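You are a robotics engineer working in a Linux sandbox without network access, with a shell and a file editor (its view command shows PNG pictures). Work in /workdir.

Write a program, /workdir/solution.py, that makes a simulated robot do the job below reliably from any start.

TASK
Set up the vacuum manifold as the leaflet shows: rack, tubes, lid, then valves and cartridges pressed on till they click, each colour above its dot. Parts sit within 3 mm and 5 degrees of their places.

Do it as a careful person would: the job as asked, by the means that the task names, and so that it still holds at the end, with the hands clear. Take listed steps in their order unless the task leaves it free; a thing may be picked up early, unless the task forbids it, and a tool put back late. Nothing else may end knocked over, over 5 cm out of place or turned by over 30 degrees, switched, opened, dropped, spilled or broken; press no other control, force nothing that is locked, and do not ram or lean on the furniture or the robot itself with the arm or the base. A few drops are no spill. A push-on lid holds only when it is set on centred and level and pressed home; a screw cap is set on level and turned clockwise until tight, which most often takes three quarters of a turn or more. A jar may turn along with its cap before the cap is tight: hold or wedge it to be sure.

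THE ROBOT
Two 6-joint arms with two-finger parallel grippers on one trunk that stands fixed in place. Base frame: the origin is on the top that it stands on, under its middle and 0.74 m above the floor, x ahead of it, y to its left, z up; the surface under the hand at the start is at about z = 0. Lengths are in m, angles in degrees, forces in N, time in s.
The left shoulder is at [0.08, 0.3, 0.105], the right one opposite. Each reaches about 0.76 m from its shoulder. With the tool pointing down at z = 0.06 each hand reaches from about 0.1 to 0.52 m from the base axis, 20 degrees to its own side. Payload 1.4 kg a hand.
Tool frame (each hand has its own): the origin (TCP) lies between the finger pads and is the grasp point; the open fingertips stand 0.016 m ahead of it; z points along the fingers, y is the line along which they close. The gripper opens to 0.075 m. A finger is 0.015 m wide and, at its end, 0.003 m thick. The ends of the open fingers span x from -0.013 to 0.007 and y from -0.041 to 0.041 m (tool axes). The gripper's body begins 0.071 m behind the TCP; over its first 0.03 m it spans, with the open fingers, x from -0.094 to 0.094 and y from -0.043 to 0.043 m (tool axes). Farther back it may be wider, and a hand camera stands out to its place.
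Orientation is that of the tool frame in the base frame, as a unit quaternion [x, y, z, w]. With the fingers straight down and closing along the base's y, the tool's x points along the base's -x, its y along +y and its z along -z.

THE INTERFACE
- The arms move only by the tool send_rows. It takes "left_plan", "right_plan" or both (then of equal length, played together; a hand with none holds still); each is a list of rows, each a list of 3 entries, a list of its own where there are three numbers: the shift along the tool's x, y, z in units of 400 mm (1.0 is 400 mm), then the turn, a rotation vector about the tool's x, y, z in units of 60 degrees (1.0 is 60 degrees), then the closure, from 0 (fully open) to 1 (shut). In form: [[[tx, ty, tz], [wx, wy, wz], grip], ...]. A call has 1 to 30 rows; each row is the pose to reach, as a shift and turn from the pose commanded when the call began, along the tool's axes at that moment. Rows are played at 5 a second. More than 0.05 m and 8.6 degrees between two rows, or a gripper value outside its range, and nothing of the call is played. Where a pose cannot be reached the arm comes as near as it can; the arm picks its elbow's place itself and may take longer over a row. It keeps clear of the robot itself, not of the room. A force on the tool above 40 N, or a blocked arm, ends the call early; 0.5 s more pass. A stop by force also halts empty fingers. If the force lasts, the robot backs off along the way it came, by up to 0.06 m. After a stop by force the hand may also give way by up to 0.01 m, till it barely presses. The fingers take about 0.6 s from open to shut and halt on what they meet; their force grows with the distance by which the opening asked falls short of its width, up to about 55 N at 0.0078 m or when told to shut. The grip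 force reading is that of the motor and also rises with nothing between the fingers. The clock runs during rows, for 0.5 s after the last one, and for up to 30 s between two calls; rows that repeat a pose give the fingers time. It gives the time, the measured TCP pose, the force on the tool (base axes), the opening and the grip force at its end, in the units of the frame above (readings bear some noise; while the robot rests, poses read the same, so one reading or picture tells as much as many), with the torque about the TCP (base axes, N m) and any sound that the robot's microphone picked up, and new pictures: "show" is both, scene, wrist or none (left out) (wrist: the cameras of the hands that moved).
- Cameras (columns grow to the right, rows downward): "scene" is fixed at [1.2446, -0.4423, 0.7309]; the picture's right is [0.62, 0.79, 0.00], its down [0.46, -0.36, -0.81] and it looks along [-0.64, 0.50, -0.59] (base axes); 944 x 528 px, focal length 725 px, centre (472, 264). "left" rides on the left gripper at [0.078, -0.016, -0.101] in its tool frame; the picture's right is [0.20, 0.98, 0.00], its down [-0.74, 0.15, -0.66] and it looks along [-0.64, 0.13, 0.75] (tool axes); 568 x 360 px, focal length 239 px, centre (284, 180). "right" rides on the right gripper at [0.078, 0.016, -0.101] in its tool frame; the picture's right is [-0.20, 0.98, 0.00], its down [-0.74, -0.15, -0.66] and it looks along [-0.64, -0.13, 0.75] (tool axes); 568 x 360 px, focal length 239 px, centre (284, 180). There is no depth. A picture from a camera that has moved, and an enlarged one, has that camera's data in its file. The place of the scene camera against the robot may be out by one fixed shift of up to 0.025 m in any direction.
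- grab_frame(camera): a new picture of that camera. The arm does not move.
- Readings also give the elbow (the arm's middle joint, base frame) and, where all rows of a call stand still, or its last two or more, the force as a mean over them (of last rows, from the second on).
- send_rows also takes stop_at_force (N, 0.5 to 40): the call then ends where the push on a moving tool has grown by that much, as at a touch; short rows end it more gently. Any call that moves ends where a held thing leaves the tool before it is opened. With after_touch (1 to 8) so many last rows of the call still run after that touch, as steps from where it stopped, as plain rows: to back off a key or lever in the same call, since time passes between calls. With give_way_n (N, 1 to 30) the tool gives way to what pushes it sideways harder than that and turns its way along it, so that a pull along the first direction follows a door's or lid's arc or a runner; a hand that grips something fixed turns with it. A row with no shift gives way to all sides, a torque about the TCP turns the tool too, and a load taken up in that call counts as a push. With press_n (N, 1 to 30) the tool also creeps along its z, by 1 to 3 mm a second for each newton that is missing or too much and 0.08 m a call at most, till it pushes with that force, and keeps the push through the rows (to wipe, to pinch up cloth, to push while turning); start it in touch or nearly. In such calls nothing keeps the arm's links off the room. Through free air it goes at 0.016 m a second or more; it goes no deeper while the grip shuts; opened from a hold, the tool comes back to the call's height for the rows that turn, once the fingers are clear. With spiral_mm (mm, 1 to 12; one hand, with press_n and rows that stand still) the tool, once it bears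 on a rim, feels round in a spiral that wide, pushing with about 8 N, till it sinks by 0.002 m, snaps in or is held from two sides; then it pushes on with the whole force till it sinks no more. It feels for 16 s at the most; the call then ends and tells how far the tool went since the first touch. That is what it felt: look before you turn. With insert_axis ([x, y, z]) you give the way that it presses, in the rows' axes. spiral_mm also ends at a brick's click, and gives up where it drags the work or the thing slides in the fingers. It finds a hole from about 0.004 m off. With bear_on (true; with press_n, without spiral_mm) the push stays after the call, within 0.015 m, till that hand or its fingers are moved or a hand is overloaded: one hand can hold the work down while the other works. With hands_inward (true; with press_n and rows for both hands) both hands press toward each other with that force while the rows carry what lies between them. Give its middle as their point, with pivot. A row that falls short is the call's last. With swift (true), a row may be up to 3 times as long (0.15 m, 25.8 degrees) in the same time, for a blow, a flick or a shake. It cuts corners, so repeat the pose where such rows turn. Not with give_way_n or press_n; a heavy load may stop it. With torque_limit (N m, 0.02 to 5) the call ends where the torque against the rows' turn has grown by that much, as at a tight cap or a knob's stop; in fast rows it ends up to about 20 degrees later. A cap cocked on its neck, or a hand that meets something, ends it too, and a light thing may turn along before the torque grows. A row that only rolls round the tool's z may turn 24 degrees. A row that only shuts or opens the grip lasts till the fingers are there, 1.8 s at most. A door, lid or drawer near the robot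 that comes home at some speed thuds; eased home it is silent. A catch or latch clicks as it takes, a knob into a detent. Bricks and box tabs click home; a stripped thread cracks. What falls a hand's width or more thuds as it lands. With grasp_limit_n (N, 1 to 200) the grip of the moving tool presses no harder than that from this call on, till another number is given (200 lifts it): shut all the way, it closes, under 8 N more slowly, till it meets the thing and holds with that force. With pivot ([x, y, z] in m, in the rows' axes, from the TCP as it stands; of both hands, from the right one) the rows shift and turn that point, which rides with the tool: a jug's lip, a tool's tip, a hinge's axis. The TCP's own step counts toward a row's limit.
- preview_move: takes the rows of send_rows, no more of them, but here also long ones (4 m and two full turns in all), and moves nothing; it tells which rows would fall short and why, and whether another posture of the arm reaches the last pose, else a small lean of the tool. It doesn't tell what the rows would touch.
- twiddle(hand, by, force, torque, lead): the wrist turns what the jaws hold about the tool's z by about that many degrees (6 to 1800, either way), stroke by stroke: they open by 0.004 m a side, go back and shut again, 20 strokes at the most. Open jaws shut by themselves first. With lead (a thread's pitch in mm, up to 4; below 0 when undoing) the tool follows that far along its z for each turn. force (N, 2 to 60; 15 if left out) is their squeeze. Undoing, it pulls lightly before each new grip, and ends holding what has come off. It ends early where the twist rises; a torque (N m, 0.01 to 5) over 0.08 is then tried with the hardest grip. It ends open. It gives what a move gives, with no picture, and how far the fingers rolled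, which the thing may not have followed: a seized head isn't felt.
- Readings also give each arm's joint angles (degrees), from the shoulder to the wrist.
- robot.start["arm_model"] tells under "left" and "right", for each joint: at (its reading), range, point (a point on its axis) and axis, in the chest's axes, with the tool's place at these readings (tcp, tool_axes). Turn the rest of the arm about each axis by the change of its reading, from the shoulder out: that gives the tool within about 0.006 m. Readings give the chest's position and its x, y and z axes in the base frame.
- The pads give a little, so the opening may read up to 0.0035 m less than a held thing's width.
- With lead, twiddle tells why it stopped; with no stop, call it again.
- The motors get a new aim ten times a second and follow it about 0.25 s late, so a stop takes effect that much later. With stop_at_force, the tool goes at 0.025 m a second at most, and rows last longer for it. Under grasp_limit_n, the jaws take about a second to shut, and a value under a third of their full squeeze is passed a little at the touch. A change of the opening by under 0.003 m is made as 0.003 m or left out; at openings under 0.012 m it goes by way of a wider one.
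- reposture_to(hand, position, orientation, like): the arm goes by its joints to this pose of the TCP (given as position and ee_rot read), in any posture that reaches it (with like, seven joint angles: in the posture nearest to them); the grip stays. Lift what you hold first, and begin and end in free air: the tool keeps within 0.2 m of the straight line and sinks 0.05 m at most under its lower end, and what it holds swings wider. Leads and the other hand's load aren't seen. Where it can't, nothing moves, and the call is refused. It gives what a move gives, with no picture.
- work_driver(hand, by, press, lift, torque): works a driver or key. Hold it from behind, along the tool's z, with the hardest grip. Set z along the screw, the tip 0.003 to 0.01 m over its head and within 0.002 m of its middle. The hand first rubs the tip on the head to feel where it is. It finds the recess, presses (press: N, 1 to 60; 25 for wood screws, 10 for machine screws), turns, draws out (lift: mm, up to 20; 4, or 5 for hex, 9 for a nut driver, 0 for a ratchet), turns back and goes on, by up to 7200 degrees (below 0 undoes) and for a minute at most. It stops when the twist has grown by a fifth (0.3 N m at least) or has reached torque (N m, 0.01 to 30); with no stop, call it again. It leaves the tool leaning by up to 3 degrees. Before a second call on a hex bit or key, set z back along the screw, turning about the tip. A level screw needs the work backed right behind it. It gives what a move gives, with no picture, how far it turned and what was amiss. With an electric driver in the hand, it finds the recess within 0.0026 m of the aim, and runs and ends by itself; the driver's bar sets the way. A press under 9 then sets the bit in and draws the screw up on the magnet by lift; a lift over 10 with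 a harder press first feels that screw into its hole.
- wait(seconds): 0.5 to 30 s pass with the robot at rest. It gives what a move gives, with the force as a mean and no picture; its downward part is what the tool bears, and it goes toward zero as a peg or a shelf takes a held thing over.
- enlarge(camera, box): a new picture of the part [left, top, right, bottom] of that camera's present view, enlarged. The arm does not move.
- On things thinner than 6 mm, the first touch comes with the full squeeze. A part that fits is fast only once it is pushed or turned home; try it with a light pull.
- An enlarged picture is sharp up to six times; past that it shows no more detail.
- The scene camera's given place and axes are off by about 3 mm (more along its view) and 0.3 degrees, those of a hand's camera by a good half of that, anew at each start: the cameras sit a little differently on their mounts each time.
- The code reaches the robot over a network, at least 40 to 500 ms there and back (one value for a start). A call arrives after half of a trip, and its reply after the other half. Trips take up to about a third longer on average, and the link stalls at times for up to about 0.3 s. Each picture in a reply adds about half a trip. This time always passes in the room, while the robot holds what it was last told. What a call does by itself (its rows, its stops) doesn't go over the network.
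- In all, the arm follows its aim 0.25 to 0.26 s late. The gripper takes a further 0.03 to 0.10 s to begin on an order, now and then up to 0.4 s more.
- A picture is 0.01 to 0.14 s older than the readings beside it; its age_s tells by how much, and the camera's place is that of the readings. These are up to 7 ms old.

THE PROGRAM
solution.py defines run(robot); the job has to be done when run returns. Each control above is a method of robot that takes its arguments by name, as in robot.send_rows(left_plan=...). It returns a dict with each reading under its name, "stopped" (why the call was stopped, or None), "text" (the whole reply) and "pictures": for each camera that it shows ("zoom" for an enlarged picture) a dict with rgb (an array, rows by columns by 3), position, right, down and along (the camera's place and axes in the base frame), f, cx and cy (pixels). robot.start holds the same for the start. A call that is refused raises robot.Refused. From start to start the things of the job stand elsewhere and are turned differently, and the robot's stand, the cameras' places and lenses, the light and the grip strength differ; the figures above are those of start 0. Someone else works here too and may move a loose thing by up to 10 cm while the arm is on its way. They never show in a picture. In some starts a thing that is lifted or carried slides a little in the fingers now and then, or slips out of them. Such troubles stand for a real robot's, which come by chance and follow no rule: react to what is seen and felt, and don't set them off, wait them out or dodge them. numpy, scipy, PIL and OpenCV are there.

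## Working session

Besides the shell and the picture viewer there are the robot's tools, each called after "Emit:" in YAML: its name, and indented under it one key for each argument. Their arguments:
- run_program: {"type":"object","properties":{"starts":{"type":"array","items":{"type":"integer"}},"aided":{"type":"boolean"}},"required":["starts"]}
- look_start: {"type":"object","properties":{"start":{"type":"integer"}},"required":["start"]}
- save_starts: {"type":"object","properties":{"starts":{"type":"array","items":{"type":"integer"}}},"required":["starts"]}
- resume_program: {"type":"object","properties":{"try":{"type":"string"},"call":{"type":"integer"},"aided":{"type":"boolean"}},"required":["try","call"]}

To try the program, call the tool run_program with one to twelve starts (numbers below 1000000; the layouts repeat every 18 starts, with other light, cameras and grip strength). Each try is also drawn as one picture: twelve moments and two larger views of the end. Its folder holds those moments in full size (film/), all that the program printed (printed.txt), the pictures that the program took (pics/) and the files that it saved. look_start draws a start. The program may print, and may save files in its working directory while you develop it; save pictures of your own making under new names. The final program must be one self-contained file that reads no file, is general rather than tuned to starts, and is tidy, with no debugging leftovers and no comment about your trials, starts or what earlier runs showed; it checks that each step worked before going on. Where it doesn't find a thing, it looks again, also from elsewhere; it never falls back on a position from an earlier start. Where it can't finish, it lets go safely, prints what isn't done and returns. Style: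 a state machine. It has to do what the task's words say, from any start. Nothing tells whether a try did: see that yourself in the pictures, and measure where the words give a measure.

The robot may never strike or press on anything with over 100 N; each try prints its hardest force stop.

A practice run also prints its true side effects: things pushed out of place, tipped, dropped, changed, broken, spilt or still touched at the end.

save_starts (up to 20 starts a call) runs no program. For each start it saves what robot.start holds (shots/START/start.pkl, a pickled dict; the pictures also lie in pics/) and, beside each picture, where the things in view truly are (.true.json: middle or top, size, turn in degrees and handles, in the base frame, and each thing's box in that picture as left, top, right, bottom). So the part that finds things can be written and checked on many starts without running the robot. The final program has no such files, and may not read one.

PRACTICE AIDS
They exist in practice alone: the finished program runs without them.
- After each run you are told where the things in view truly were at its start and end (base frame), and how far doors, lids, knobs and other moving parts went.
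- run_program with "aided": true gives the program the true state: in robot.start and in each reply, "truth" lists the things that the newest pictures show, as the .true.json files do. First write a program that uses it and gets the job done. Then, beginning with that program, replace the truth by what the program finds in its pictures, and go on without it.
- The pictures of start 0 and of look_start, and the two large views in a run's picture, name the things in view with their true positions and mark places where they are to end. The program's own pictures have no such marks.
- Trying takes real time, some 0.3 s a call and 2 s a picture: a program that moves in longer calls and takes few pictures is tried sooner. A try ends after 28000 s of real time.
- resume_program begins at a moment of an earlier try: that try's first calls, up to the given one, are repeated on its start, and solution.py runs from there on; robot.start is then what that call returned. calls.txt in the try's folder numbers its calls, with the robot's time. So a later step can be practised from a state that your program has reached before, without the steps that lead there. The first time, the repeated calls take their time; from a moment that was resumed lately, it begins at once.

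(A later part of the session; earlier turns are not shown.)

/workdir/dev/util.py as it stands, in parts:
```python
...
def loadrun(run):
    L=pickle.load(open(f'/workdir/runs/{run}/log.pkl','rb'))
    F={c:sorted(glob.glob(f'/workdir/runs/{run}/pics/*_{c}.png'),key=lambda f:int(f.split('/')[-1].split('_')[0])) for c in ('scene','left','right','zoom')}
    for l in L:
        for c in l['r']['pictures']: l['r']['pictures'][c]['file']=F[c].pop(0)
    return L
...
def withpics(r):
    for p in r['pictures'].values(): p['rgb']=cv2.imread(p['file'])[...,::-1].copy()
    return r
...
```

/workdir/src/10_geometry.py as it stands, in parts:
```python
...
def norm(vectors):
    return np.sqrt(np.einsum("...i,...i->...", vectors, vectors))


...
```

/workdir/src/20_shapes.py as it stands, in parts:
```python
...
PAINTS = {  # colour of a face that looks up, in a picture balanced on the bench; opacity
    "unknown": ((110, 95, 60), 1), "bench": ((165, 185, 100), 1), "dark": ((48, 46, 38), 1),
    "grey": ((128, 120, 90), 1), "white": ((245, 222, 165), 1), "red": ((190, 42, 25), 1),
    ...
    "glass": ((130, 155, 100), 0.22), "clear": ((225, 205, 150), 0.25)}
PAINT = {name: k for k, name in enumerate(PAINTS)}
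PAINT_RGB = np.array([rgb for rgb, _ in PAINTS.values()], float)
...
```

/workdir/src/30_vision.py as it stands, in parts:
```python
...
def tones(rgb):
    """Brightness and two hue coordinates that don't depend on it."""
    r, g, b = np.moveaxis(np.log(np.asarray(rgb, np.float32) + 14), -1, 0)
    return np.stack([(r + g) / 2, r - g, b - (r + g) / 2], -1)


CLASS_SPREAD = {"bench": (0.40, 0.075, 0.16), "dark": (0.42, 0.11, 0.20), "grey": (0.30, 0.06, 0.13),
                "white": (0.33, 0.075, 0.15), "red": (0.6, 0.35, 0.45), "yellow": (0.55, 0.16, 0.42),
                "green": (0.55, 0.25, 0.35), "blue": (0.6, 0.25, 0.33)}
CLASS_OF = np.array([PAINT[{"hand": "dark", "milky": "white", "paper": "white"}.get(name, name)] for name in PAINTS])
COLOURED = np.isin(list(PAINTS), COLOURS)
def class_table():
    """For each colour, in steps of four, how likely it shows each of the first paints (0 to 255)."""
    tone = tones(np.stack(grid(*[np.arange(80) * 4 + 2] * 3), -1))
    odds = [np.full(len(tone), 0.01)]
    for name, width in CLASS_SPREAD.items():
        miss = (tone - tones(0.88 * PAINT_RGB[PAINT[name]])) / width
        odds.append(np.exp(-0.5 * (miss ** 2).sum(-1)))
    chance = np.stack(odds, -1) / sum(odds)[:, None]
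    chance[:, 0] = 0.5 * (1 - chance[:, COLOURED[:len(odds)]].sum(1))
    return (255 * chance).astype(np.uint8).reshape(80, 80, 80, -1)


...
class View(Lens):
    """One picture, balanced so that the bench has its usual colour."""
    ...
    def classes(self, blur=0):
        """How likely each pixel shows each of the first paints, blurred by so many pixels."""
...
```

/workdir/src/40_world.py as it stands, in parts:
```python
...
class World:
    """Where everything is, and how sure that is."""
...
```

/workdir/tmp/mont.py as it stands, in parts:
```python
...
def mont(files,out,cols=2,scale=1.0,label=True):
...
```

```bash
cd /workdir && cat src/40_world.py
```

```text
# ---------------------------------------------------------------------------------------------
# The world model and its filter
# ---------------------------------------------------------------------------------------------

def spread(shifts_mm, turns_deg):
    return np.concatenate([np.broadcast_to(shifts_mm, 3) * MM, np.broadcast_to(turns_deg, 3) * DEG])


class Frame:
    """A pose relative to a parent frame, with six error states in the filter."""

    def __init__(self, world, parent=None, local=np.eye(4), sigma=np.zeros(6)):
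        self.world, self.parent, self.local = world, parent, local
        self.states = world.new_states(sigma)
        world.frames.append(self)

    def pose(self):
        error = self.world.error[self.states]
        local = self.local @ nudge(error) if error.any() else self.local
        return local if self.parent is None else self.parent.pose() @ local

    def jacobian(self):
        """Twist about the base origin for each error state."""
        out = np.zeros((6, len(self.world.error))) if self.parent is None else self.parent.jacobian()
        out[:, self.states] = adjoint(self.pose())
        return out

    def loosen(self, sigma, axes=None):
        """Adds an uncertainty, given in the frame's own axes or in those of a pose."""
        mapping = np.eye(6) if axes is None else adjoint(inverse(self.pose()) @ axes)
        self.world.covariance[self.states, self.states] += (mapping * sigma ** 2) @ mapping.T


class Thing(Frame):
    def __init__(self, world, kind, colour=None):
        super().__init__(world)
        self.kind, self.colour, self.known = kind, colour, False
        self.name = f"{colour} {kind}" if colour else kind
        self.solids = SHAPES[kind](colour)
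        self.skin = skin_points(self.solids, 6 * MM if colour else 14 * MM)
        self.centre = (self.skin.min(0) + self.skin.max(0)) / 2
        self.reach = norm(self.skin - self.centre).max()
        self.aspects = Aspects(self.solids, self.centre, self.reach)

    def middle(self):
        return carry(self.pose(), self.centre)

    def put(self, pose, sigma, parent=None, axes=None):
        """Sets it at a pose, with an uncertainty in the base's axes about its middle (or in given axes)."""
        self.parent, self.known = parent, True
        self.local = pose if parent is None else inverse(parent.pose()) @ pose
        self.world.fade(self.states, 0.0)
        self.loosen(sigma, shift(*self.middle()) if axes is None else axes)


class Linkage:
    """An arm as it truly stands: its foot is off, and each joint has an offset and a give under load."""

    PRIOR = np.array([1.2, 1.2, 1.2, 2.5, 2.5, 2.5, 0.01, 0.1, 0.1, 0.7, 1.5, 1.0]) * DEG

    def __init__(self, world, hand, joints):
        self.world, self.hand, self.read = world, hand, joints
        self.foot = Frame(world, None, shift(*SHOULDER[hand]), spread((6, 4, 3), (0.4, 1.0, 0.1)))
        self.states, self.values = world.new_states(self.PRIOR), np.zeros(len(self.PRIOR))
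        self.loads = weight_torques(hand, joints)

    def set_reading(self, joints):
        self.read, self.loads = joints, weight_torques(self.hand, joints)

    def misreading(self, loads):
        values = self.values + self.world.error[self.states]
        return values[:6] + values[6:] * loads

    def joints(self):
        return self.read + self.misreading(self.loads)

    def reading_for(self, joints):
        return joints - self.misreading(weight_torques(self.hand, joints))

    def displacement(self):
        return self.foot.pose() @ shift(*-SHOULDER[self.hand])

    def links(self, joints):
        return list(self.displacement() @ np.array(link_poses(self.hand, joints)))

    def pose(self):
        return self.displacement() @ tool_pose(self.hand, self.joints())

    def jacobian(self):
        out = self.foot.jacobian()
        twists = adjoint(self.displacement()) @ joint_twists(self.hand, self.joints())
        out[:, self.states] = np.hstack([twists, twists * self.loads])
        return out


def picture_pose(picture):
    pose = shift(*picture["position"])
    pose[:3, :3] = Rotation.from_matrix(np.array([picture[k] for k in ("right", "down", "along")]).T).as_matrix()
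    return pose


def read_joints(reply, hand):
    """Joint angles from a reply, sharpened by its finer readings of the tool's and elbow's places."""
    a, side = np.array(reply[hand + "_joint angles"]) * DEG, SIDES[hand]
    joints = np.array([-side * a[0], a[1], a[3], a[4], -side * (a[5] - np.pi / 2), -side * a[6]])
    poses, twists = link_poses(hand, joints), joint_twists(hand, joints)
    rows, misses = [np.eye(6) / (0.04 * DEG)], [np.zeros(6)]
    for key, link in (("_position", 6), ("_elbow", 2)):
        point = poses[link][:3, 3]
        rows.append((twists[:3] + np.cross(twists[3:].T, point).T) * (np.arange(6) < link) / (0.1 * MM))
        misses.append((reply[hand + key] - point) / (0.1 * MM))
    return joints + np.linalg.lstsq(np.vstack(rows), np.concatenate(misses), rcond=None)[0]


class World:
    """Where everything is, and how sure that is."""

    HAND_SLACK = spread(1.2, 0.3)

    def __init__(self, start):
        self.error, self.covariance, self.frames = np.zeros(0), np.zeros((0, 0)), []
        self.cameras = {"scene": Frame(self, None, picture_pose(start["pictures"]["scene"]), spread(14, 0.35))}
        self.arms, self.hands, self.openings = {}, {}, {}
        for hand in SIDES:
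            self.arms[hand] = Linkage(self, hand, read_joints(start, hand))
            self.hands[hand] = Frame(self, self.arms[hand], np.eye(4), self.HAND_SLACK)
            mount = inverse(self.hands[hand].pose()) @ picture_pose(start["pictures"][hand])
            self.cameras[hand] = Frame(self, self.hands[hand], mount, spread((1.2, 1.2, 2), 0.2))
        self.lenses, self.balances = {}, {}
        for camera in self.cameras:
            picture = start["pictures"][camera]
            bench = bench_colour(picture["rgb"])
            self.lenses[camera] = Lens(picture)
            self.balances[camera] = np.ones(3) if bench is None else PAINT_RGB[PAINT["bench"]] / bench
        self.large = [Thing(self, kind) for kind in ("stand", "leaflet", "tank", "lid", "rack", "board")]
        self.stand, self.leaflet, self.tank, self.lid, self.rack, self.board = self.large
        self.parts = {(kind, colour): Thing(self, kind, colour)
                      for kind in ("tube", "cartridge", "valve") for colour in COLOURS}
        self.everything = self.large + list(self.parts.values())
        self.take_reading(start)

    def new_states(self, sigma):
        count = len(sigma)
        self.error, self.covariance = np.pad(self.error, (0, count)), np.pad(self.covariance, (0, count))
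        self.covariance[-count:, -count:] = np.diag(sigma ** 2)
        return slice(len(self.error) - count, len(self.error))

    def fade(self, states, keep):
        self.covariance[states] *= keep
        self.covariance[:, states] *= keep

    def take_reading(self, reply):
        """Follows the arms.  What the arm's model leaves unexplained is forgotten as the arm moves on."""
        for hand, arm in self.arms.items():
            joints, frame = read_joints(reply, hand), self.hands[hand]
            keep = np.exp(-np.sqrt(np.abs(joints - arm.read).max() / (80 * DEG)))
            frame.local = nudge(keep * twist_of(frame.local))
            self.fade(frame.states, keep)
            frame.loosen(self.HAND_SLACK * np.sqrt(1 - keep ** 2))
            arm.set_reading(joints)
            self.openings[hand] = reply[hand + "_gripper_width"]

    def things(self):
        return [thing for thing in self.everything if thing.known]

    def held_by(self, hand):
        return next((thing for thing in self.things() if thing.parent is self.hands[hand]), None)

    def tool_at(self, hand, joints):
        return self.arms[hand].links(joints)[-1] @ self.hands[hand].local

    def joints_for(self, hand, tool):
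        """True joint angles for true tool pose(s)."""
        return solve_joints(hand, inverse(self.arms[hand].displacement()) @ tool @ inverse(self.hands[hand].local))

    def arm_shapes(self, hand, joints=None):
        arm = self.arms[hand]
        tool = self.hands[hand].pose() if joints is None else self.tool_at(hand, joints)
        links = arm.links(arm.joints() if joints is None else joints)
        shapes = [(hand, pose, solids) for pose, solids in zip(links, LINK_SHAPES)]
        shapes += [(hand, tool @ shift(y=side * self.openings[hand] / 2), FINGER_SHAPES[side]) for side in (-1, 1)]
        return shapes + [(hand, tool, HAND_SHAPES[hand]), (hand, tool @ self.cameras[hand].local, CAMERA_SHAPE)]

    def still_shapes(self, without=()):
        shapes = [(thing, thing.pose(), thing.solids) for thing in self.things() if thing not in without]
        return shapes + [(None, np.eye(4), FIXTURE_SHAPE)]

    def shapes(self, camera=None):
        """All that is in the model, but for the body of a hand's own camera."""
        arms = [self.arm_shapes(hand)[:-1 if hand == camera else None] for hand in SIDES]
        return self.still_shapes() + arms[0] + arms[1]

    def relative_jacobian(self, frame, reference, axes):
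        """Twist of a frame against another, in the axes of a pose, for each error state."""
        return adjoint(inverse(axes)) @ (frame.jacobian() - reference.jacobian())

    def doubt(self, frame, reference, axes):
        """Covariance of a frame against another, in the axes of a pose."""
        jacobian = self.relative_jacobian(frame, reference, axes)
        return jacobian @ self.covariance @ jacobian.T

    def edge_equations(self, outline, things, reach_mm):
        """Normal equations of one view's edges, and for each thing how many edges fit, of how many."""
        view, camera = outline.view, self.cameras[outline.view.camera]
        view.pose, camera_jacobian = camera.pose(), camera.jacobian()
        information, pull, tally = np.zeros_like(self.covariance), np.zeros_like(self.error), {}
        owned = {things[index]: outline.shape == index for index in np.unique(outline.shape)}
        for thing, own in owned.items():
            outline.points[own] = carry(thing.pose(), outline.local[own])
        seen = carry(inverse(view.pose), outline.points)
        reach = np.clip(reach_mm * MM * outline.scale, 1.5 + reach_mm / 2, 40)
        miss = outline.match(view.pixels(seen), reach)
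        found, miss = np.isfinite(miss), np.nan_to_num(miss)
        slope = np.column_stack([outline.normal, -(outline.normal * seen[:, :2]).sum(1) / seen[:, 2]])
        slope = (slope * view.focal / seen[:, 2:]) @ view.pose[:3, :3].T
        rows = np.hstack([slope, np.cross(outline.points, slope)])
        sigma = np.hypot(0.4, 0.25 * MM * outline.scale)
        _, group, size = np.unique(outline.group, return_inverse=True, return_counts=True)
        weight = found / (1 + (miss / np.maximum(1.5 * sigma, reach / 3)) ** 2) ** 2
        weight /= sigma ** 2 * (1 + size[group] / 3)
        for thing, own in owned.items():
            jacobian = thing.jacobian() - camera_jacobian
            weighted = rows[own].T * weight[own]
            information += jacobian.T @ (weighted @ rows[own]) @ jacobian
            pull += jacobian.T @ (weighted @ miss[own])
            tally[thing] = np.array([(found & (np.abs(miss) < 2.2 * sigma))[own].sum(), own.sum()])
        return information, pull, tally

    def fit(self, views, reaches=(4, 3, 2, 1.5, 1, 1)):
        """Matches the known things' edges in present views.  Nothing is kept until `accept` is called."""
        things = self.things()
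        for step, reach in enumerate(reaches):
            if step in (0, len(reaches) // 2):
                self.aim(views)
                outlines = [Outline(view, self.shapes(view.camera), things) for view in views]
            information, pull = np.zeros_like(self.covariance), np.zeros_like(self.error)
            tally = {thing: np.zeros(2) for thing in things}
            for outline in outlines:
                if len(outline.local):
                    more_information, more_pull, counts = self.edge_equations(outline, things, reach)
                    information, pull = information + more_information, pull + more_pull
                    for thing, count in counts.items():
                        tally[thing] += count
            posterior = np.linalg.solve(np.eye(len(pull)) + self.covariance @ information, self.covariance)
            self.error = posterior @ (pull + information @ self.error)
        self.aim(views)
        return (posterior + posterior.T) / 2, tally

    def aim(self, views):
        for view in views:
            view.pose = self.cameras[view.camera].pose()

    def accept(self, posterior):
        """Moves the error states into the poses and values that they belong to."""
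        self.covariance = posterior
        for frame in self.frames:
            frame.local = frame.local @ nudge(self.error[frame.states])
        for arm in self.arms.values():
            arm.values = arm.values + self.error[arm.states]
        self.error[:] = 0

    def reject(self):
        self.error[:] = 0
```

```bash
cd /workdir && cat src/50_find.py; cat build.py; cat dev/util.py; cat tmp/det.py; cat tmp/col.py
```

```text
# ---------------------------------------------------------------------------------------------
# Finding things, and keeping track of them
# ---------------------------------------------------------------------------------------------

WORK_AREA = np.array([[-0.05, -0.33], [0.85, 0.42]])
RESTING = spread((0.25, 0.25, 0.02), (0.01, 0.01, 0.12))


def distances(shapes, points, within=0.05):
    """Distance from each point to the bench or the nearest hard solid; exact only up to `within`."""
    every = points.reshape(-1, 3)
    out = np.minimum(every[:, 2], within)
    low, high = every.min(0) - within, every.max(0) + within
    for _, pose, solids in shapes:
        hard = [solid for solid in solids if solid.hard]
        centres, reaches = carry(pose, np.array([s.centre for s in hard])), np.array([[s.reach] for s in hard])
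        close = ((centres + reaches > low) & (centres - reaches < high)).all(1)
        if close.any():
            local = carry(inverse(pose), every)
            for solid in itertools.compress(hard, close):
                near = np.flatnonzero(norm(local - solid.centre) < solid.reach + out)
                out[near] = np.minimum(out[near], solid.distance(local[near]))
    return out.reshape(points.shape[:-1])


def climb(merit, pose, axes, covariance, rounds=5, count=140):
    """Improves a pose by drawing twists (in the given axes) ever closer around the best ones."""
    random, mean = np.random.default_rng(1), np.zeros(6)
    for left in range(rounds, 0, -1):
        twists = random.multivariate_normal(mean, covariance, count, method="eigh", check_valid="ignore")
        twists[0] = mean
        elite = twists[np.argsort(-merit(axes @ nudge(twists) @ inverse(axes) @ pose, left / rounds))[:count // 10]]
        mean, covariance = elite[:count // 30].mean(0), np.cov(elite.T) + 0.12 * covariance
    best = axes @ nudge(mean) @ inverse(axes) @ pose
    return merit(best[None], 0.0)[0], best


def seat_on(world, thing, colour=None):
    """The thing that a thing belongs on, and its pose there."""
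    if thing.kind == "rack":
        return world.tank, shift(z=TANK_FLOOR)
    if thing.kind == "lid":
        return world.tank, shift(z=TANK_RIM - LID_SEAT)
    colour = colour or thing.colour
    if thing.kind == "tube":
        facing = np.sign(world.rack.pose()[:3, 0] @ world.tank.pose()[:3, 0])
        return world.rack, shift(facing * PORT_X[colour], 0, RACK_FLOOR)
    if thing.kind == "valve":
        return world.lid, shift(PORT_X[colour], 0, LID_TOP - TIP)
    return world.parts["valve", colour], shift(z=LENGTH["valve"] - TIP)


def sockets(world, thing):
    """Poses of a thing in each known place that is made to take it."""
    poses = []
    if thing.colour and world.stand.known:
        depth = RAIL_TOP["valve"] - TIP if thing.kind == "valve" else BOARD_TOP
        poses += list(world.stand.pose() @ shift(SLOT_X, SLOT_Y[thing.kind], depth))
    if thing.colour or thing.kind in ("rack", "lid"):
        seats = [seat_on(world, thing, colour) for colour in (COLOURS if thing.colour else [None])]
        poses += [holder.pose() @ seat for holder, seat in seats if holder.known and lean_of(holder.pose()) < 0.2]
    return np.array(poses).reshape(-1, 4, 4)


class Finder:
    """Searches the present views for things that the model lacks."""

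    def __init__(self, world, views):
        self.world = world
        self.backdrops = [Backdrop(view, world.shapes(view.camera)) for view in views]

    def support(self, thing, poses, blur_mm=0.0, count=Aspects.COUNT, backdrops=None):
        """By how much the thing would explain the views better, and how much of it they would show."""
        coloured_gain, plain_gain, shown = np.zeros((3, len(poses)))
        for backdrop in backdrops or self.backdrops:
            for part in np.array_split(np.arange(len(poses)), len(poses) * count // 100000 + 1):
                weight, own, behind, coloured = backdrop.weigh(thing, poses[part], blur_mm, count)
                coloured_gain[part] += (weight * (own - behind) * coloured).sum(1)
                plain_gain[part] += (weight * (own - behind) * ~coloured).sum(1)
                shown[part] += weight.sum(1)
        if thing.kind == "cartridge":
            return np.minimum(coloured_gain + plain_gain, 4 * np.minimum(coloured_gain, plain_gain)), shown
        return coloured_gain + plain_gain, shown

    def unrest(self, thing, poses):
        """A penalty for poses in which a part would float, or sink into something."""
        gap = distances(self.world.still_shapes([thing]), carry(poses, thing.skin[::3]), 0.02).min(1)
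        return np.maximum(np.abs(gap - 0.5 * MM) / MM - 1.5, 0) * 0.08

    def large_seeds(self, thing):
        low, high = WORK_AREA + ((0.6, 0.2), (0.3, 0)) if thing.kind == "leaflet" else WORK_AREA + ((0.2, 0.1), (-0.1, -0.03))
        span = {"rack": np.pi, "board": np.pi / 2}.get(thing.kind, 2 * np.pi)
        step = 0.03 if thing.kind == "leaflet" else 0.02
        x, y, yaw = grid(np.arange(low[0], high[0], step), np.arange(low[1], high[1], step),
                         np.arange(-span / 2, span / 2, 15 * DEG))
        return flat(x, y, BOARD_TOP / 2 if thing.kind in ("rack", "lid") else 0.0, yaw)

    def part_seeds(self, thing, count=1500):
        """Standing and lying poses that put a part's coloured band on pixels that nothing explains."""
        random, paint, seeds = np.random.default_rng(2), PAINT[thing.colour], [np.zeros((0, 4, 4))]
        for backdrop in self.backdrops:
            view = backdrop.view
            explained = ndimage.binary_dilation((backdrop.paint == paint).reshape(-1, backdrop.rows)).ravel()
            behind = backdrop.points()
            free = ~explained & ((behind[:, :2] > WORK_AREA[0]) & (behind[:, :2] < WORK_AREA[1])).all(1)
            row, column = np.nonzero(view.classes(1)[..., paint] > 150)
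            open_pixels = np.flatnonzero(free[backdrop.cell(column, row)])
            if len(open_pixels) < 6:
                continue
            pick = random.choice(open_pixels, count)
            rays = view.rays(np.column_stack([column[pick], row[pick]]))
            leans = np.array({"valve": (0, 0, 90, 90, 90, 97), "cartridge": (87, 87, 87, 76, 100), "tube": (90,)}[thing.kind])
            poses = turn(2, random.uniform(0, 2 * np.pi, count)) @ turn(1, random.choice(leans, count) * DEG)
            ground = np.choose(random.integers(3, size=count), [0, BOARD_TOP, behind[backdrop.cell(column, row)[pick], 2]])
            band = carry(poses, thing.solids[0].centre)
            height = ground - carry(poses, thing.skin)[..., 2].min(1) + band[:, 2]
            eye = view.pose[:3, 3]
            poses[:, :3, 3] = eye + rays * ((height - eye[2]) / np.minimum(rays[:, 2], -0.05))[:, None] - band
            seeds.append(poses)
        return np.concatenate(seeds)

    @staticmethod
    def freedom(thing, pose):
        """How far a found pose may be off, in the base's axes."""
        if thing.kind in ("rack", "lid"):
            return spread((3, 3, 2), (1.5, 1.5, 2))
        if not thing.colour:
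            return spread((3, 3, 0.05), (0.02, 0.02, 2))
        if lean_of(pose) < 10 * DEG:
            return spread((1.5, 1.5, 0.2), (0.3, 0.3, 0))
        return spread((1.5, 1.5, 0.7), (3, 3, 6))

    def candidates(self, thing):
        """The best poses of a thing with their merits, the best first."""
        blur_mm = 3 if thing.colour else 10

        def merit(poses, coarseness):
            gain = self.support(thing, poses, 0.6 * blur_mm * coarseness ** 2)[0]
            return gain - self.unrest(thing, poses) if thing.colour else gain

        found = []
        seeds = self.part_seeds(thing) if thing.colour else self.large_seeds(thing)
        if len(seeds):
            wide = None if thing.colour else self.backdrops[:1]
            seeds = seeds[np.argsort(-self.support(thing, seeds, blur_mm, 40, wide)[0])[:400]]
            seeds = seeds[np.argsort(-merit(seeds, 1.0))]
        while len(seeds) and len(found) < 4:
            sigma = 2.2 * self.freedom(thing, seeds[0])
            found.append(climb(merit, seeds[0], shift(*carry(seeds[0], thing.centre)), np.diag(sigma ** 2)))
            ends = carry(seeds, thing.centre + thing.reach * np.array([[-1], [1]]) * (UP if thing.colour else (1, 0, 0)))
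            seeds = seeds[norm(ends - ends[0]).max(1) > 0.7 * thing.reach]
        places = sockets(self.world, thing)
        if len(places):
            found += list(zip(1.1 * self.support(thing, places)[0], places))
        return sorted(found, key=lambda entry: -entry[0])

    def find(self, thing):
        for merit, pose in self.candidates(thing)[:1]:
            gain, shown = self.support(thing, pose[None])
            if merit > 0.2 and gain[0] > 0.25 * shown[0]:
                thing.put(pose, self.freedom(thing, pose))
                for backdrop in self.backdrops:
                    backdrop.add(pose, thing.solids)
        return thing.known


def pull_in(world, view):
    """Where a camera's place is too unsure for matching edges, sets its error states by a coarse search."""
    camera, things = world.cameras[view.camera], [thing for thing in world.large if thing.known and thing.parent is None]
    if not things:
        return
    view.pose, axes = camera.pose(), shift(*things[0].middle())
    jacobian = world.relative_jacobian(things[0], camera, axes)
    covariance = jacobian @ world.covariance @ jacobian.T
    if np.trace(covariance[:3, :3]) < (4 * MM) ** 2 or view.camera == "scene":
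        return
    backdrop = Backdrop(view, world.shapes(view.camera)[len(world.things()):])

    def merit(moves, coarseness):
        weighed = [backdrop.weigh(thing, moves @ thing.pose(), 16 * coarseness ** 2, 80) for thing in things]
        return sum((weight * (own - 0.4)).sum(1) for weight, own, _, _ in weighed)

    _, move = climb(merit, np.eye(4), axes, 1.5 * covariance, 8, 400)
    wanted = inverse(view.pose) @ move @ things[0].pose()
    for _ in range(3):
        miss = twist_of(inverse(axes) @ camera.pose() @ wanted @ inverse(things[0].pose()) @ axes)
        world.error += world.covariance @ jacobian.T @ np.linalg.solve(covariance + 1e-10 * np.eye(6), miss)
import glob,sys
src=''.join(open(f).read() for f in sorted(glob.glob('/workdir/src/*.py')))
open('/workdir/dev/sol.py','w').write(src)
import os; os.environ['OPENBLAS_NUM_THREADS']='1'
import sys,json,glob,pickle,time; sys.path[:0]=['/workdir/dev','/workdir/tmp']
from sol import *
import sol
from mont import mont
np.set_printoptions(precision=2,suppress=True,linewidth=170)
NAMES={'manifold tank':('tank',(23,0,62)),'collection rack':('rack',(0,0,49)),'manifold lid':('lid',(0,0,26.5)),'lid board':('board',(0,0,4)),'cartridge board':('stand',(0,0,23))}
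def tname(t):
    if t['name'] in NAMES: return NAMES[t['name']][0]
    w=t['name'].split(); return w[0]+' '+w[-1]
def mid(th):
    for k,c in NAMES.values():
        if k==th.kind: return np.array(c)*MM
    return np.array([0,0,LENGTH[th.kind]/2])
def allthings(w): return {f.name:f for f in w.frames if isinstance(f,sol.Thing)}
def loadpic(f):
    p=json.load(open(f[:-4]+'.json')); p['rgb']=cv2.imread(f)[...,::-1].copy(); p['file']=f; return p
def loadrun(run):
    L=pickle.load(open(f'/workdir/runs/{run}/log.pkl','rb'))
    F={c:sorted(glob.glob(f'/workdir/runs/{run}/pics/*_{c}.png'),key=lambda f:int(f.split('/')[-1].split('_')[0])) for c in ('scene','left','right','zoom')}
    for l in L:
        for c in l['r']['pictures']: l['r']['pictures'][c]['file']=F[c].pop(0)
    return L
def draw(o,s=1):
    v=o.view; im=cv2.resize(np.clip(v.rgb,0,255).astype(np.uint8)[...,::-1].copy(),None,fx=s,fy=s,interpolation=cv2.INTER_CUBIC)
    if len(o.local)==0: return im
    P=v.project(o.world)
    for p,n,m in zip(P,o.normal,o.miss):
        a=tuple(np.rint(((p+.5)*s-.5)*16).astype(int))
        if np.isnan(m): cv2.circle(im,a,16,(0,0,255),-1,cv2.LINE_AA,4)
        else:
            cv2.line(im,a,tuple(np.rint(((p+n*m*4+.5)*s-.5)*16).astype(int)),(255,255,0),1,cv2.LINE_AA,4); cv2.circle(im,a,12,(255,0,255),-1,cv2.LINE_AA,4)
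    return im
def withpics(r):
    for p in r['pictures'].values(): p['rgb']=cv2.imread(p['file'])[...,::-1].copy()
    return r
def draw(w,v,s=1,reach_mm=1.5):
    v.pose=w.cameras[v.camera].pose(); o=Outline(v,w.shapes(v.camera),w.things())
    im=cv2.resize(np.clip(v.rgb,0,255).astype(np.uint8)[...,::-1].copy(),None,fx=s,fy=s,interpolation=cv2.INTER_CUBIC)
    if len(o.local)==0: return im
    P=v.project(o.points); miss=o.match(P,np.clip(reach_mm*MM*o.scale,2.5,40))
    for p,n,m in zip(P,o.normal,miss):
        a=tuple(np.rint(((p+.5)*s-.5)*16).astype(int))
        if np.isnan(m): cv2.circle(im,a,14,(0,0,255),-1,cv2.LINE_AA,4)
        else:
            cv2.line(im,a,tuple(np.rint(((p+n*m*4+.5)*s-.5)*16).astype(int)),(255,255,0),1,cv2.LINE_AA,4); cv2.circle(im,a,10,(255,0,255),-1,cv2.LINE_AA,4)
    return im
def truthof(L):
    T={}
    for l in L:
        for t in l['r'].get('truth',[]): T[tname(t)]=t
    return T
def err(th,t):
    P=th.pose(); d=(carry(P,mid(th))-t['centre'])/MM
    if th.colour: a=lean_of(P)/DEG-t['tilt']
    else:
        per={'rack':180,'board':90}.get(th.kind,360); a=(yaw_of(P)/DEG-t['yaw']+per/2)%per-per/2
    return d,a
def put_truth(w,T):
    for th in w.everything:
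        t=T.get(th.name)
        if t and t['tilt']==0:
            P=flat(*t['centre'],t['yaw']*DEG)@shift(*-mid(th)); P[2,3]=round(P[2,3]/0.004)*0.004; th.put(P,spread((.3,.3,.01),(.01,.01,.3)))
    t=T['red tube']; w.stand.put(flat(*t['centre'][:2],0,t['yaw']*DEG)@shift(-.026,-.062),spread((.3,.3,.01),(.01,.01,.3)))
    w.leaflet.put(flat(0.893+round(w.stand.middle()[0]-.29,1),0.16,0,-3*DEG),spread((8,8,.1),(.1,.1,2)))
import sys; sys.path.insert(0,'/workdir/dev')
from util import *
def survey(run,verbose=False):
    L=loadrun(run); R=[withpics(l['r']) for l in L]; T=truthof(L); w=World(R[0]); t0=time.time()
    V=lambda r,c,k=None: View(c,r['pictures'][k or c],w.balances[c])
    w.take_reading(R[5]); views=[V(R[5],c) for c in ('scene','left','right')]; w.aim(views); out=[]
    f=Finder(w,views[:1])
    for th in w.large:
        if verbose: print(th.name,[(round(m,2),(P[:2,3]*1000).round(),round(yaw_of(P)/DEG)) for m,P in f.candidates(th)])
        f.find(th)
    w.accept(w.fit(views[:1])[0]); t1=time.time()
    for v in views[1:]: pull_in(w,v)
    p,t=w.fit(views,(6,4,3,2,1.5,1)); w.accept(p); t2=time.time(); out.append(pickle.loads(pickle.dumps((w,views))))
    w.take_reading(R[3]); views=[V(R[3],c) for c in ('scene','left','right')]
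    for v in views[1:]: pull_in(w,v)
    p,t=w.fit(views,(6,4,3,2,1.5,1)); w.accept(p); t3=time.time()
    f=Finder(w,views)
    for th in w.everything:
        if not th.known:
            if verbose: print(th.name,[(round(m,2),(carry(P,th.centre)*1000).round(),round(lean_of(P)/DEG)) for m,P in f.candidates(th)[:4]])
            f.find(th)
    t4=time.time(); p,t=w.fit(views); w.accept(p); out.append((w,views))
    bad=[th.name+(' missing' if not th.known else ' %s %.0f'%(err(th,T[th.name])[0].round(),err(th,T[th.name])[1])) for th in w.everything if not th.known or th.name in T and (norm(err(th,T[th.name])[0]-err(w.parts['tube','red'],T['red tube'])[0]*[1,1,0])>3.5 or abs(err(th,T[th.name])[1])>8)]
    print(run,np.diff([t0,t1,t2,t3,t4]),sum(t.values()),bad)
    return out
if __name__=='__main__':
    for n in sys.argv[1:]:
        out=survey(f'006_start{n}',len(sys.argv)==2); pickle.dump(out,open(f'tmp/det{n}.pkl','wb'))
    mont([draw(w,v,944/v.size[0]) for w,views in out for v in views],'tmp/m.png',2)
import sys; sys.path.insert(0,'/workdir/dev')
from util import *
D=[];ims=[]
for run in sorted(glob.glob('runs/006*')):
    L=loadrun(run[5:]); R=[withpics(l['r']) for l in L]; T=truthof(L); w=World(R[0]); put_truth(w,T)
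    V=lambda r,c,k=None: View(c,r['pictures'][k or c],w.balances[c])
    B=[]
    for k in (5,3):
        w.take_reading(R[k]); views=[V(R[k],c) for c in ('scene','left','right')]+[V(R[k+1],'scene','zoom')]
        if k==5:
            v=views[0]; v.camera='x'; w.cameras['x']=w.cameras['scene']; pull_in(w,v); v.camera='scene'; w.accept(w.fit(views[:1],(8,6,4,3,2,1))[0])
        for v in views[1:3]: pull_in(w,v)
        p,t=w.fit(views,(6,4,3,2,1.5,1)); w.accept(p)
        B+=[tones(bench_colour(v.rgb))[1:] for v in views]
        for v in views:
            px=np.random.default_rng(0).uniform(3,v.size-4,(40000,2)).round(); S=w.shapes(v.camera)
            H=Hits(S,v.pose[:3,3],v.rays(px)); ok=np.ones(len(px),bool)
            sel=np.concatenate([np.flatnonzero(H.paint==p)[:400] for p in range(len(PAINT))]); px=px[sel]; H=Hits(S,v.pose[:3,3],v.rays(px))
            ok=np.all([Hits(S,v.pose[:3,3],v.rays(px+d)).paint==H.paint for d in ((1.5,0),(-1.5,0),(0,1.5),(0,-1.5))],0)
            ve=np.zeros(len(px))
            for near,depth,paint in H.veils: ve[near[depth<H.depth[near]]]+=paint==PAINT['glass']
            D.append(np.column_stack([H.paint,ve,H.upward,v.rgb[px[:,1].astype(int),px[:,0].astype(int)]])[ok])
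        print(run,sum(t.values()),end=' ')
    B=np.array(B); print(B.std(0),w.leaflet.pose()[:2,3]*1000,yaw_of(w.leaflet.pose())/DEG)
    pickle.dump((w,views),open(f'tmp/reg{run[-2:]}.pkl','wb'))
D=np.vstack(D); np.save('tmp/col.npy',D)
for n,p in PAINT.items():
    for ve in (0,1,2):
        for lo,hi in ((0.7,2),(-2,0.7)):
            d=D[(D[:,0]==p)&(np.minimum(D[:,1],2)==ve)&(D[:,2]>lo)&(D[:,2]<=hi),3:]
            if len(d)>60: t=tones(d); print(n,ve,lo,len(d),np.median(d,0).round(),np.percentile(t,[10,50,90],0).T.ravel())
```

View /workdir/start0/pics/000_scene.png

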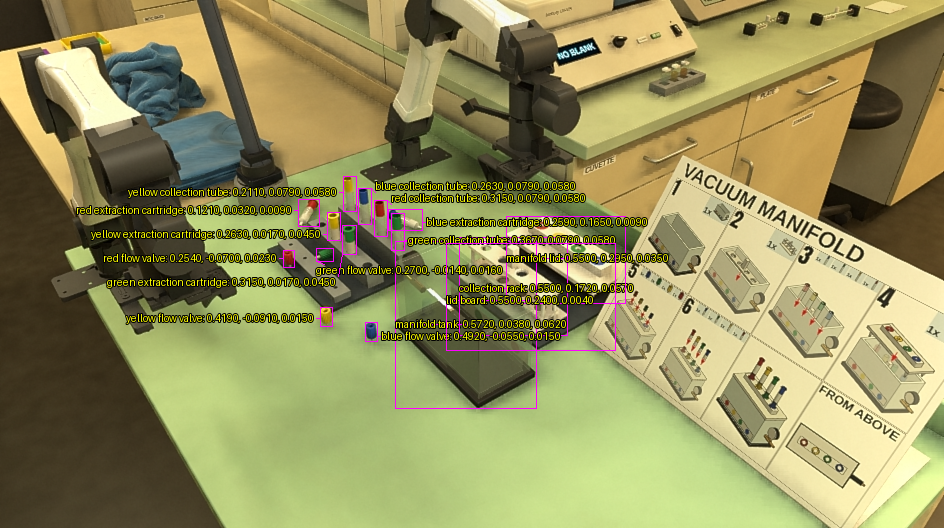

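```bash
cd /workdir && rm -f tmp/reg*.pkl tmp/det22.pkl; cat tmp/mont.py; cat dev/rb.py; cat solution.py; ls runs/006_start22/pics; python3 tmp/mont.py 2 1 runs/006_start22/pics/00[1-9]*.png; df -h . | tail -1
```

```text
import cv2, numpy as np, sys
def mont(files,out,cols=2,scale=1.0,label=True):
    ims=[]
    for f in files:
        im=cv2.imread(f) if isinstance(f,str) else f
        if scale!=1: im=cv2.resize(im,None,fx=scale,fy=scale,interpolation=cv2.INTER_AREA if scale<1 else cv2.INTER_CUBIC)
        if label and isinstance(f,str): cv2.putText(im,f.split('/')[-1][:-4],(3,14),0,0.5,(255,0,255),1)
        ims.append(im)
    h=max(i.shape[0] for i in ims); w=max(i.shape[1] for i in ims)
    rows=(len(ims)+cols-1)//cols
    o=np.zeros((rows*h,cols*w,3),np.uint8)
    for k,i in enumerate(ims): o[k//cols*h:k//cols*h+i.shape[0],k%cols*w:k%cols*w+i.shape[1]]=i
    cv2.imwrite(out,o)
if __name__=='__main__':
    mont(sys.argv[3:],'/workdir/tmp/m.png',int(sys.argv[1]),float(sys.argv[2]))
import numpy as np, pickle, time
from kin import *
class RB:
    def __init__(s,robot):
        s.r=robot; s.last=robot.start; s.log=[]; s.n=0
        s.cmd={h:pread(s.last,h) for h in SIDE}; s.grip={h:0.0 for h in SIDE}
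        s.rec('start',{},robot.start)
    def rec(s,name,kw,r):
        d={k:v for k,v in r.items() if k!='pictures'}
        d['pictures']={c:{k:v for k,v in p.items() if k!='rgb'} for c,p in r.get('pictures',{}).items()}
        s.log.append(dict(n=s.n,name=name,kw=kw,r=d,cmd={h:s.cmd[h].copy() for h in SIDE},t=time.time()))
    def call(s,name,**kw):
        s.n+=1
        r=getattr(s.r,name)(**kw); s.rec(name,kw,r)
        if 'left_position' in r: s.last=r
        return r
    def save(s): pickle.dump(s.log,open('log.pkl','wb'))
    def rows(s,plans,**kw):
        n=max(len(p) for p in plans.values()); a={}
        for h,P in plans.items():
            P=list(P)+[P[-1]]*(n-len(P)); rows=[]
            for M in P:
                D=inv(s.cmd[h])@M
                rows.append([list(D[:3,3]/0.4),list(Rot.from_matrix(D[:3,:3]).as_rotvec()/np.radians(60)),s.grip[h]])
            a[h+'_plan']=rows; s.cmd[h]=P[-1].copy()
        return s.call('send_rows',**a,**kw)
    def jpath(s,h,M):
        q0=ik(h,s.cmd[h]); q1=ik(h,M); assert ok(q1),(h,M,q1)
        n=1
        while True:
            P=[fk(h,q0+(q1-q0)*k/n) for k in range(n+1)]
            D=[inv(a)@b for a,b in zip(P,P[1:])]
            if max(np.linalg.norm(d[:3,3]) for d in D)<0.04 and max(Rot.from_matrix(d[:3,:3]).magnitude() for d in D)<np.radians(8): return P[1:]
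            n+=1
    def go(s,goals,**kw):
        P={h:s.jpath(h,M) for h,M in goals.items()}
        while max(len(p) for p in P.values())>30:
            s.rows({h:p[:30] for h,p in P.items()}); P={h:(p[30:] or p[-1:]) for h,p in P.items()}
        r=s.rows(P,**kw)
        if r['stopped']: print('STOP',s.n,r['stopped'])
        return r
    def zoom(s,cam,pic,p,z=6):
        d=np.array(p)-pic['position']; k=pic['f']/(d@pic['along']); u=pic['cx']+k*d@pic['right']; v=pic['cy']+k*d@pic['down']
        W,H=2*pic['cx'],2*pic['cy']; w,h=W/z/2,H/z/2
        u=np.clip(u,w,W-w); v=np.clip(v,h,H-h)
        return s.call('enlarge',camera=cam,box=[int(u-w),int(v-h),int(u+w),int(v+h)])
    def repost(s,h,M):
        r=s.call('reposture_to',hand=h,position=[float(x) for x in M[:3,3]],orientation=[float(x) for x in Rot.from_matrix(M[:3,:3]).as_quat()])
        s.cmd[h]=M.copy(); s.log[-1]['cmd'][h]=M.copy(); return r
def which(robot):
    import json,glob
    p=robot.start['pictures']['scene']['position']
    for f in glob.glob('/workdir/shots/*/pics/000_scene.json'):
        if np.linalg.norm(np.array(json.load(open(f))['position'])-p)<1e-3: return int(f.split('/')[3])
def campose(p): return T(np.array([p['right'],p['down'],p['along']]).T,p['position'])
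import sys; sys.path.insert(0,'/workdir/dev')
from rb import *
def Q(h,a): s=SIDE[h]; return np.radians(a)*[s,1,1,1,s,s]
def run(robot):
    b=RB(robot); sc=robot.start['pictures']['scene']
    try:
        for h in SIDE: b.repost(h,tool((0.36,0.3*SIDE[h],0.24),0,35))
        for k,a in enumerate(([0,-20,115,68,43,-98],[17,-2,89,69,51,-73])):
            P={h:b.jpath(h,fk(h,Q(h,a))) for h in SIDE}
            b.rows({h:p+p[-1:]*2 for h,p in P.items()},show='both')
            if k==0: b.zoom('scene',sc,(0.56,0.14,0.05),2)
            else: b.zoom('scene',sc,(0.28,0.03,0.02),2.5)
    finally: b.save()
000_left.json
000_left.png
000_right.json
000_right.png
000_scene.json
000_scene.png
003_left.json
003_left.png
003_right.json
003_right.png
003_scene.json
003_scene.png
004_zoom.json
004_zoom.png
005_left.json
005_left.png
005_right.json
005_right.png
005_scene.json
005_scene.png
006_zoom.json
006_zoom.png
/dev/vda        252G  1.8G   80G   3% /
```

View /workdir/tmp/m.png

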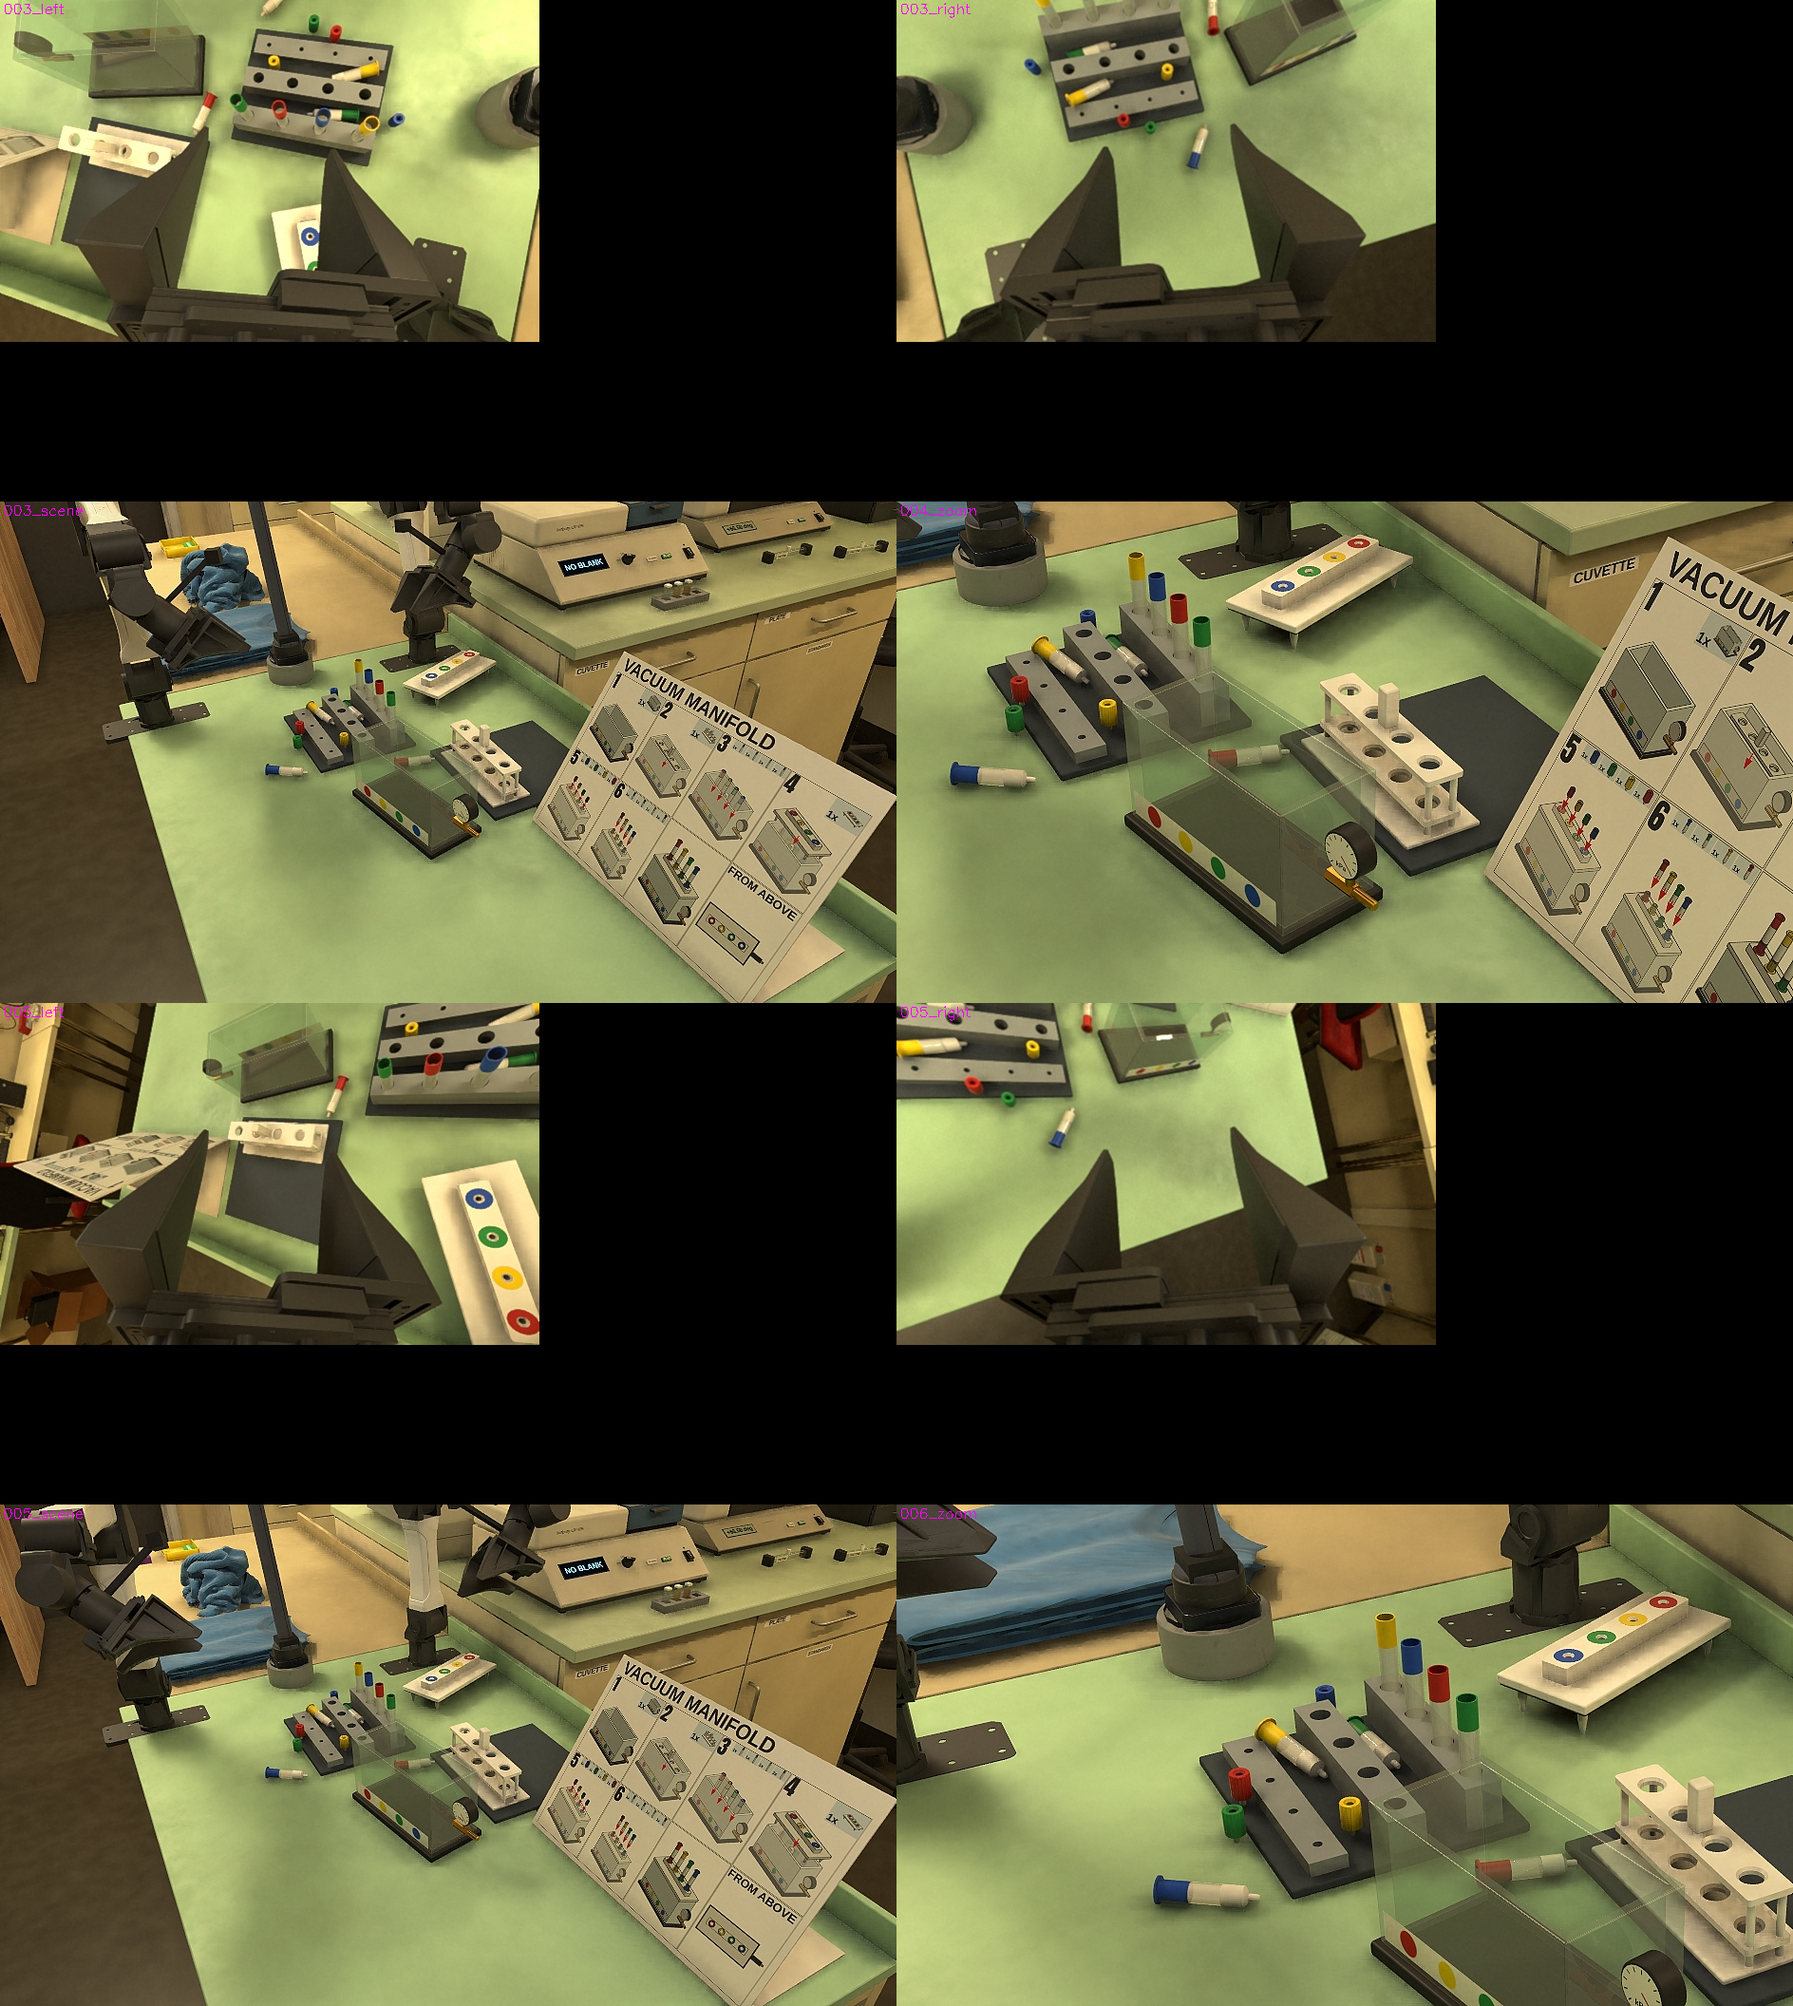

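```bash
cd /workdir && python3 - <<'E'
import re
s=open('src/30_vision.py').read()
a=s.index('CLASS_SPREAD ='); b=s.index('CLASS_OF =')
s=s[:a]+'''CLASS_TONES = {  # middle and spread
    "bench": ((5.05, -0.12, -0.51), (0.38, 0.05, 0.11)), "dark": ((4.15, 0.0, -0.31), (0.36, 0.08, 0.13)),
    "grey": ((4.88, 0.025, -0.34), (0.26, 0.04, 0.07)), "white": ((5.3, 0.075, -0.45), (0.32, 0.055, 0.10)),
    "red": ((4.5, 1.0, -0.9), (0.6, 0.3, 0.4)), "yellow": ((5.0, 0.17, -1.6), (0.55, 0.14, 0.4)),
    "green": ((4.4, -0.7, -0.5), (0.55, 0.2, 0.25)), "blue": ((4.2, -0.25, 0.4), (0.6, 0.2, 0.22))}
'''+s[b:]
s=s.replace('''    for name, width in CLASS_SPREAD.items():
        miss = (tone - tones(0.88 * PAINT_RGB[PAINT[name]])) / width
        odds.append(np.exp(-0.5 * (miss ** 2).sum(-1)))
''','''    odds += [np.exp(-0.5 * norm((tone - middle) / width) ** 2) for middle, width in CLASS_TONES.values()]
''')
open('src/30_vision.py','w').write(s)
s=open('src/20_shapes.py').read()
a=s.index('    "unknown": ((110'); b=s.index('PAINT = {')
s=s[:a]+'''    "unknown": ((110, 95, 60), 1), "bench": ((165, 185, 100), 1), "dark": ((54, 54, 39), 1),
    "grey": ((130, 126, 87), 1), "white": ((232, 212, 142), 1), "red": ((180, 42, 25), 1),
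    "yellow": ((215, 175, 25), 1), "green": ((48, 122, 42), 1), "blue": ((48, 72, 110), 1),
    "hand": ((62, 56, 38), 1), "milky": ((205, 185, 115), 1), "paper": ((205, 188, 125), 1),
    "glass": ((125, 145, 80), 0.25), "clear": ((215, 200, 130), 0.25)}
'''+s[b:]
open('src/20_shapes.py','w').write(s)
E
python3 build.py; cat > tmp/cls.py <<'E'
import sys; sys.path.insert(0,'/workdir/dev')
from util import *
ims=[]
pal=np.array([(255,0,255),(150,220,150),(0,0,0),(120,120,120),(255,255,255),(255,0,0),(255,220,0),(0,140,0),(0,0,255)],float)
for n in sys.argv[1:]:
    L=loadrun(f'006_start{n}'); R=[withpics(l['r']) for l in L]; w=World(R[0])
    for k,c in ((5,'scene'),(3,'left')):
        v=View(c,R[k]['pictures'][c],w.balances[c]); C=v.classes().astype(float)/255; C[...,0]=1-C[...,1:].sum(-1)
        for im in (v.rgb,C@pal): ims.append(cv2.resize(np.clip(im,0,255).astype(np.uint8)[...,::-1],(500,290),interpolation=cv2.INTER_AREA))
mont(ims,'tmp/m.png',4)
E
python3 tmp/cls.py 18 20 23 27 29 32
```

```text
(no output)
```

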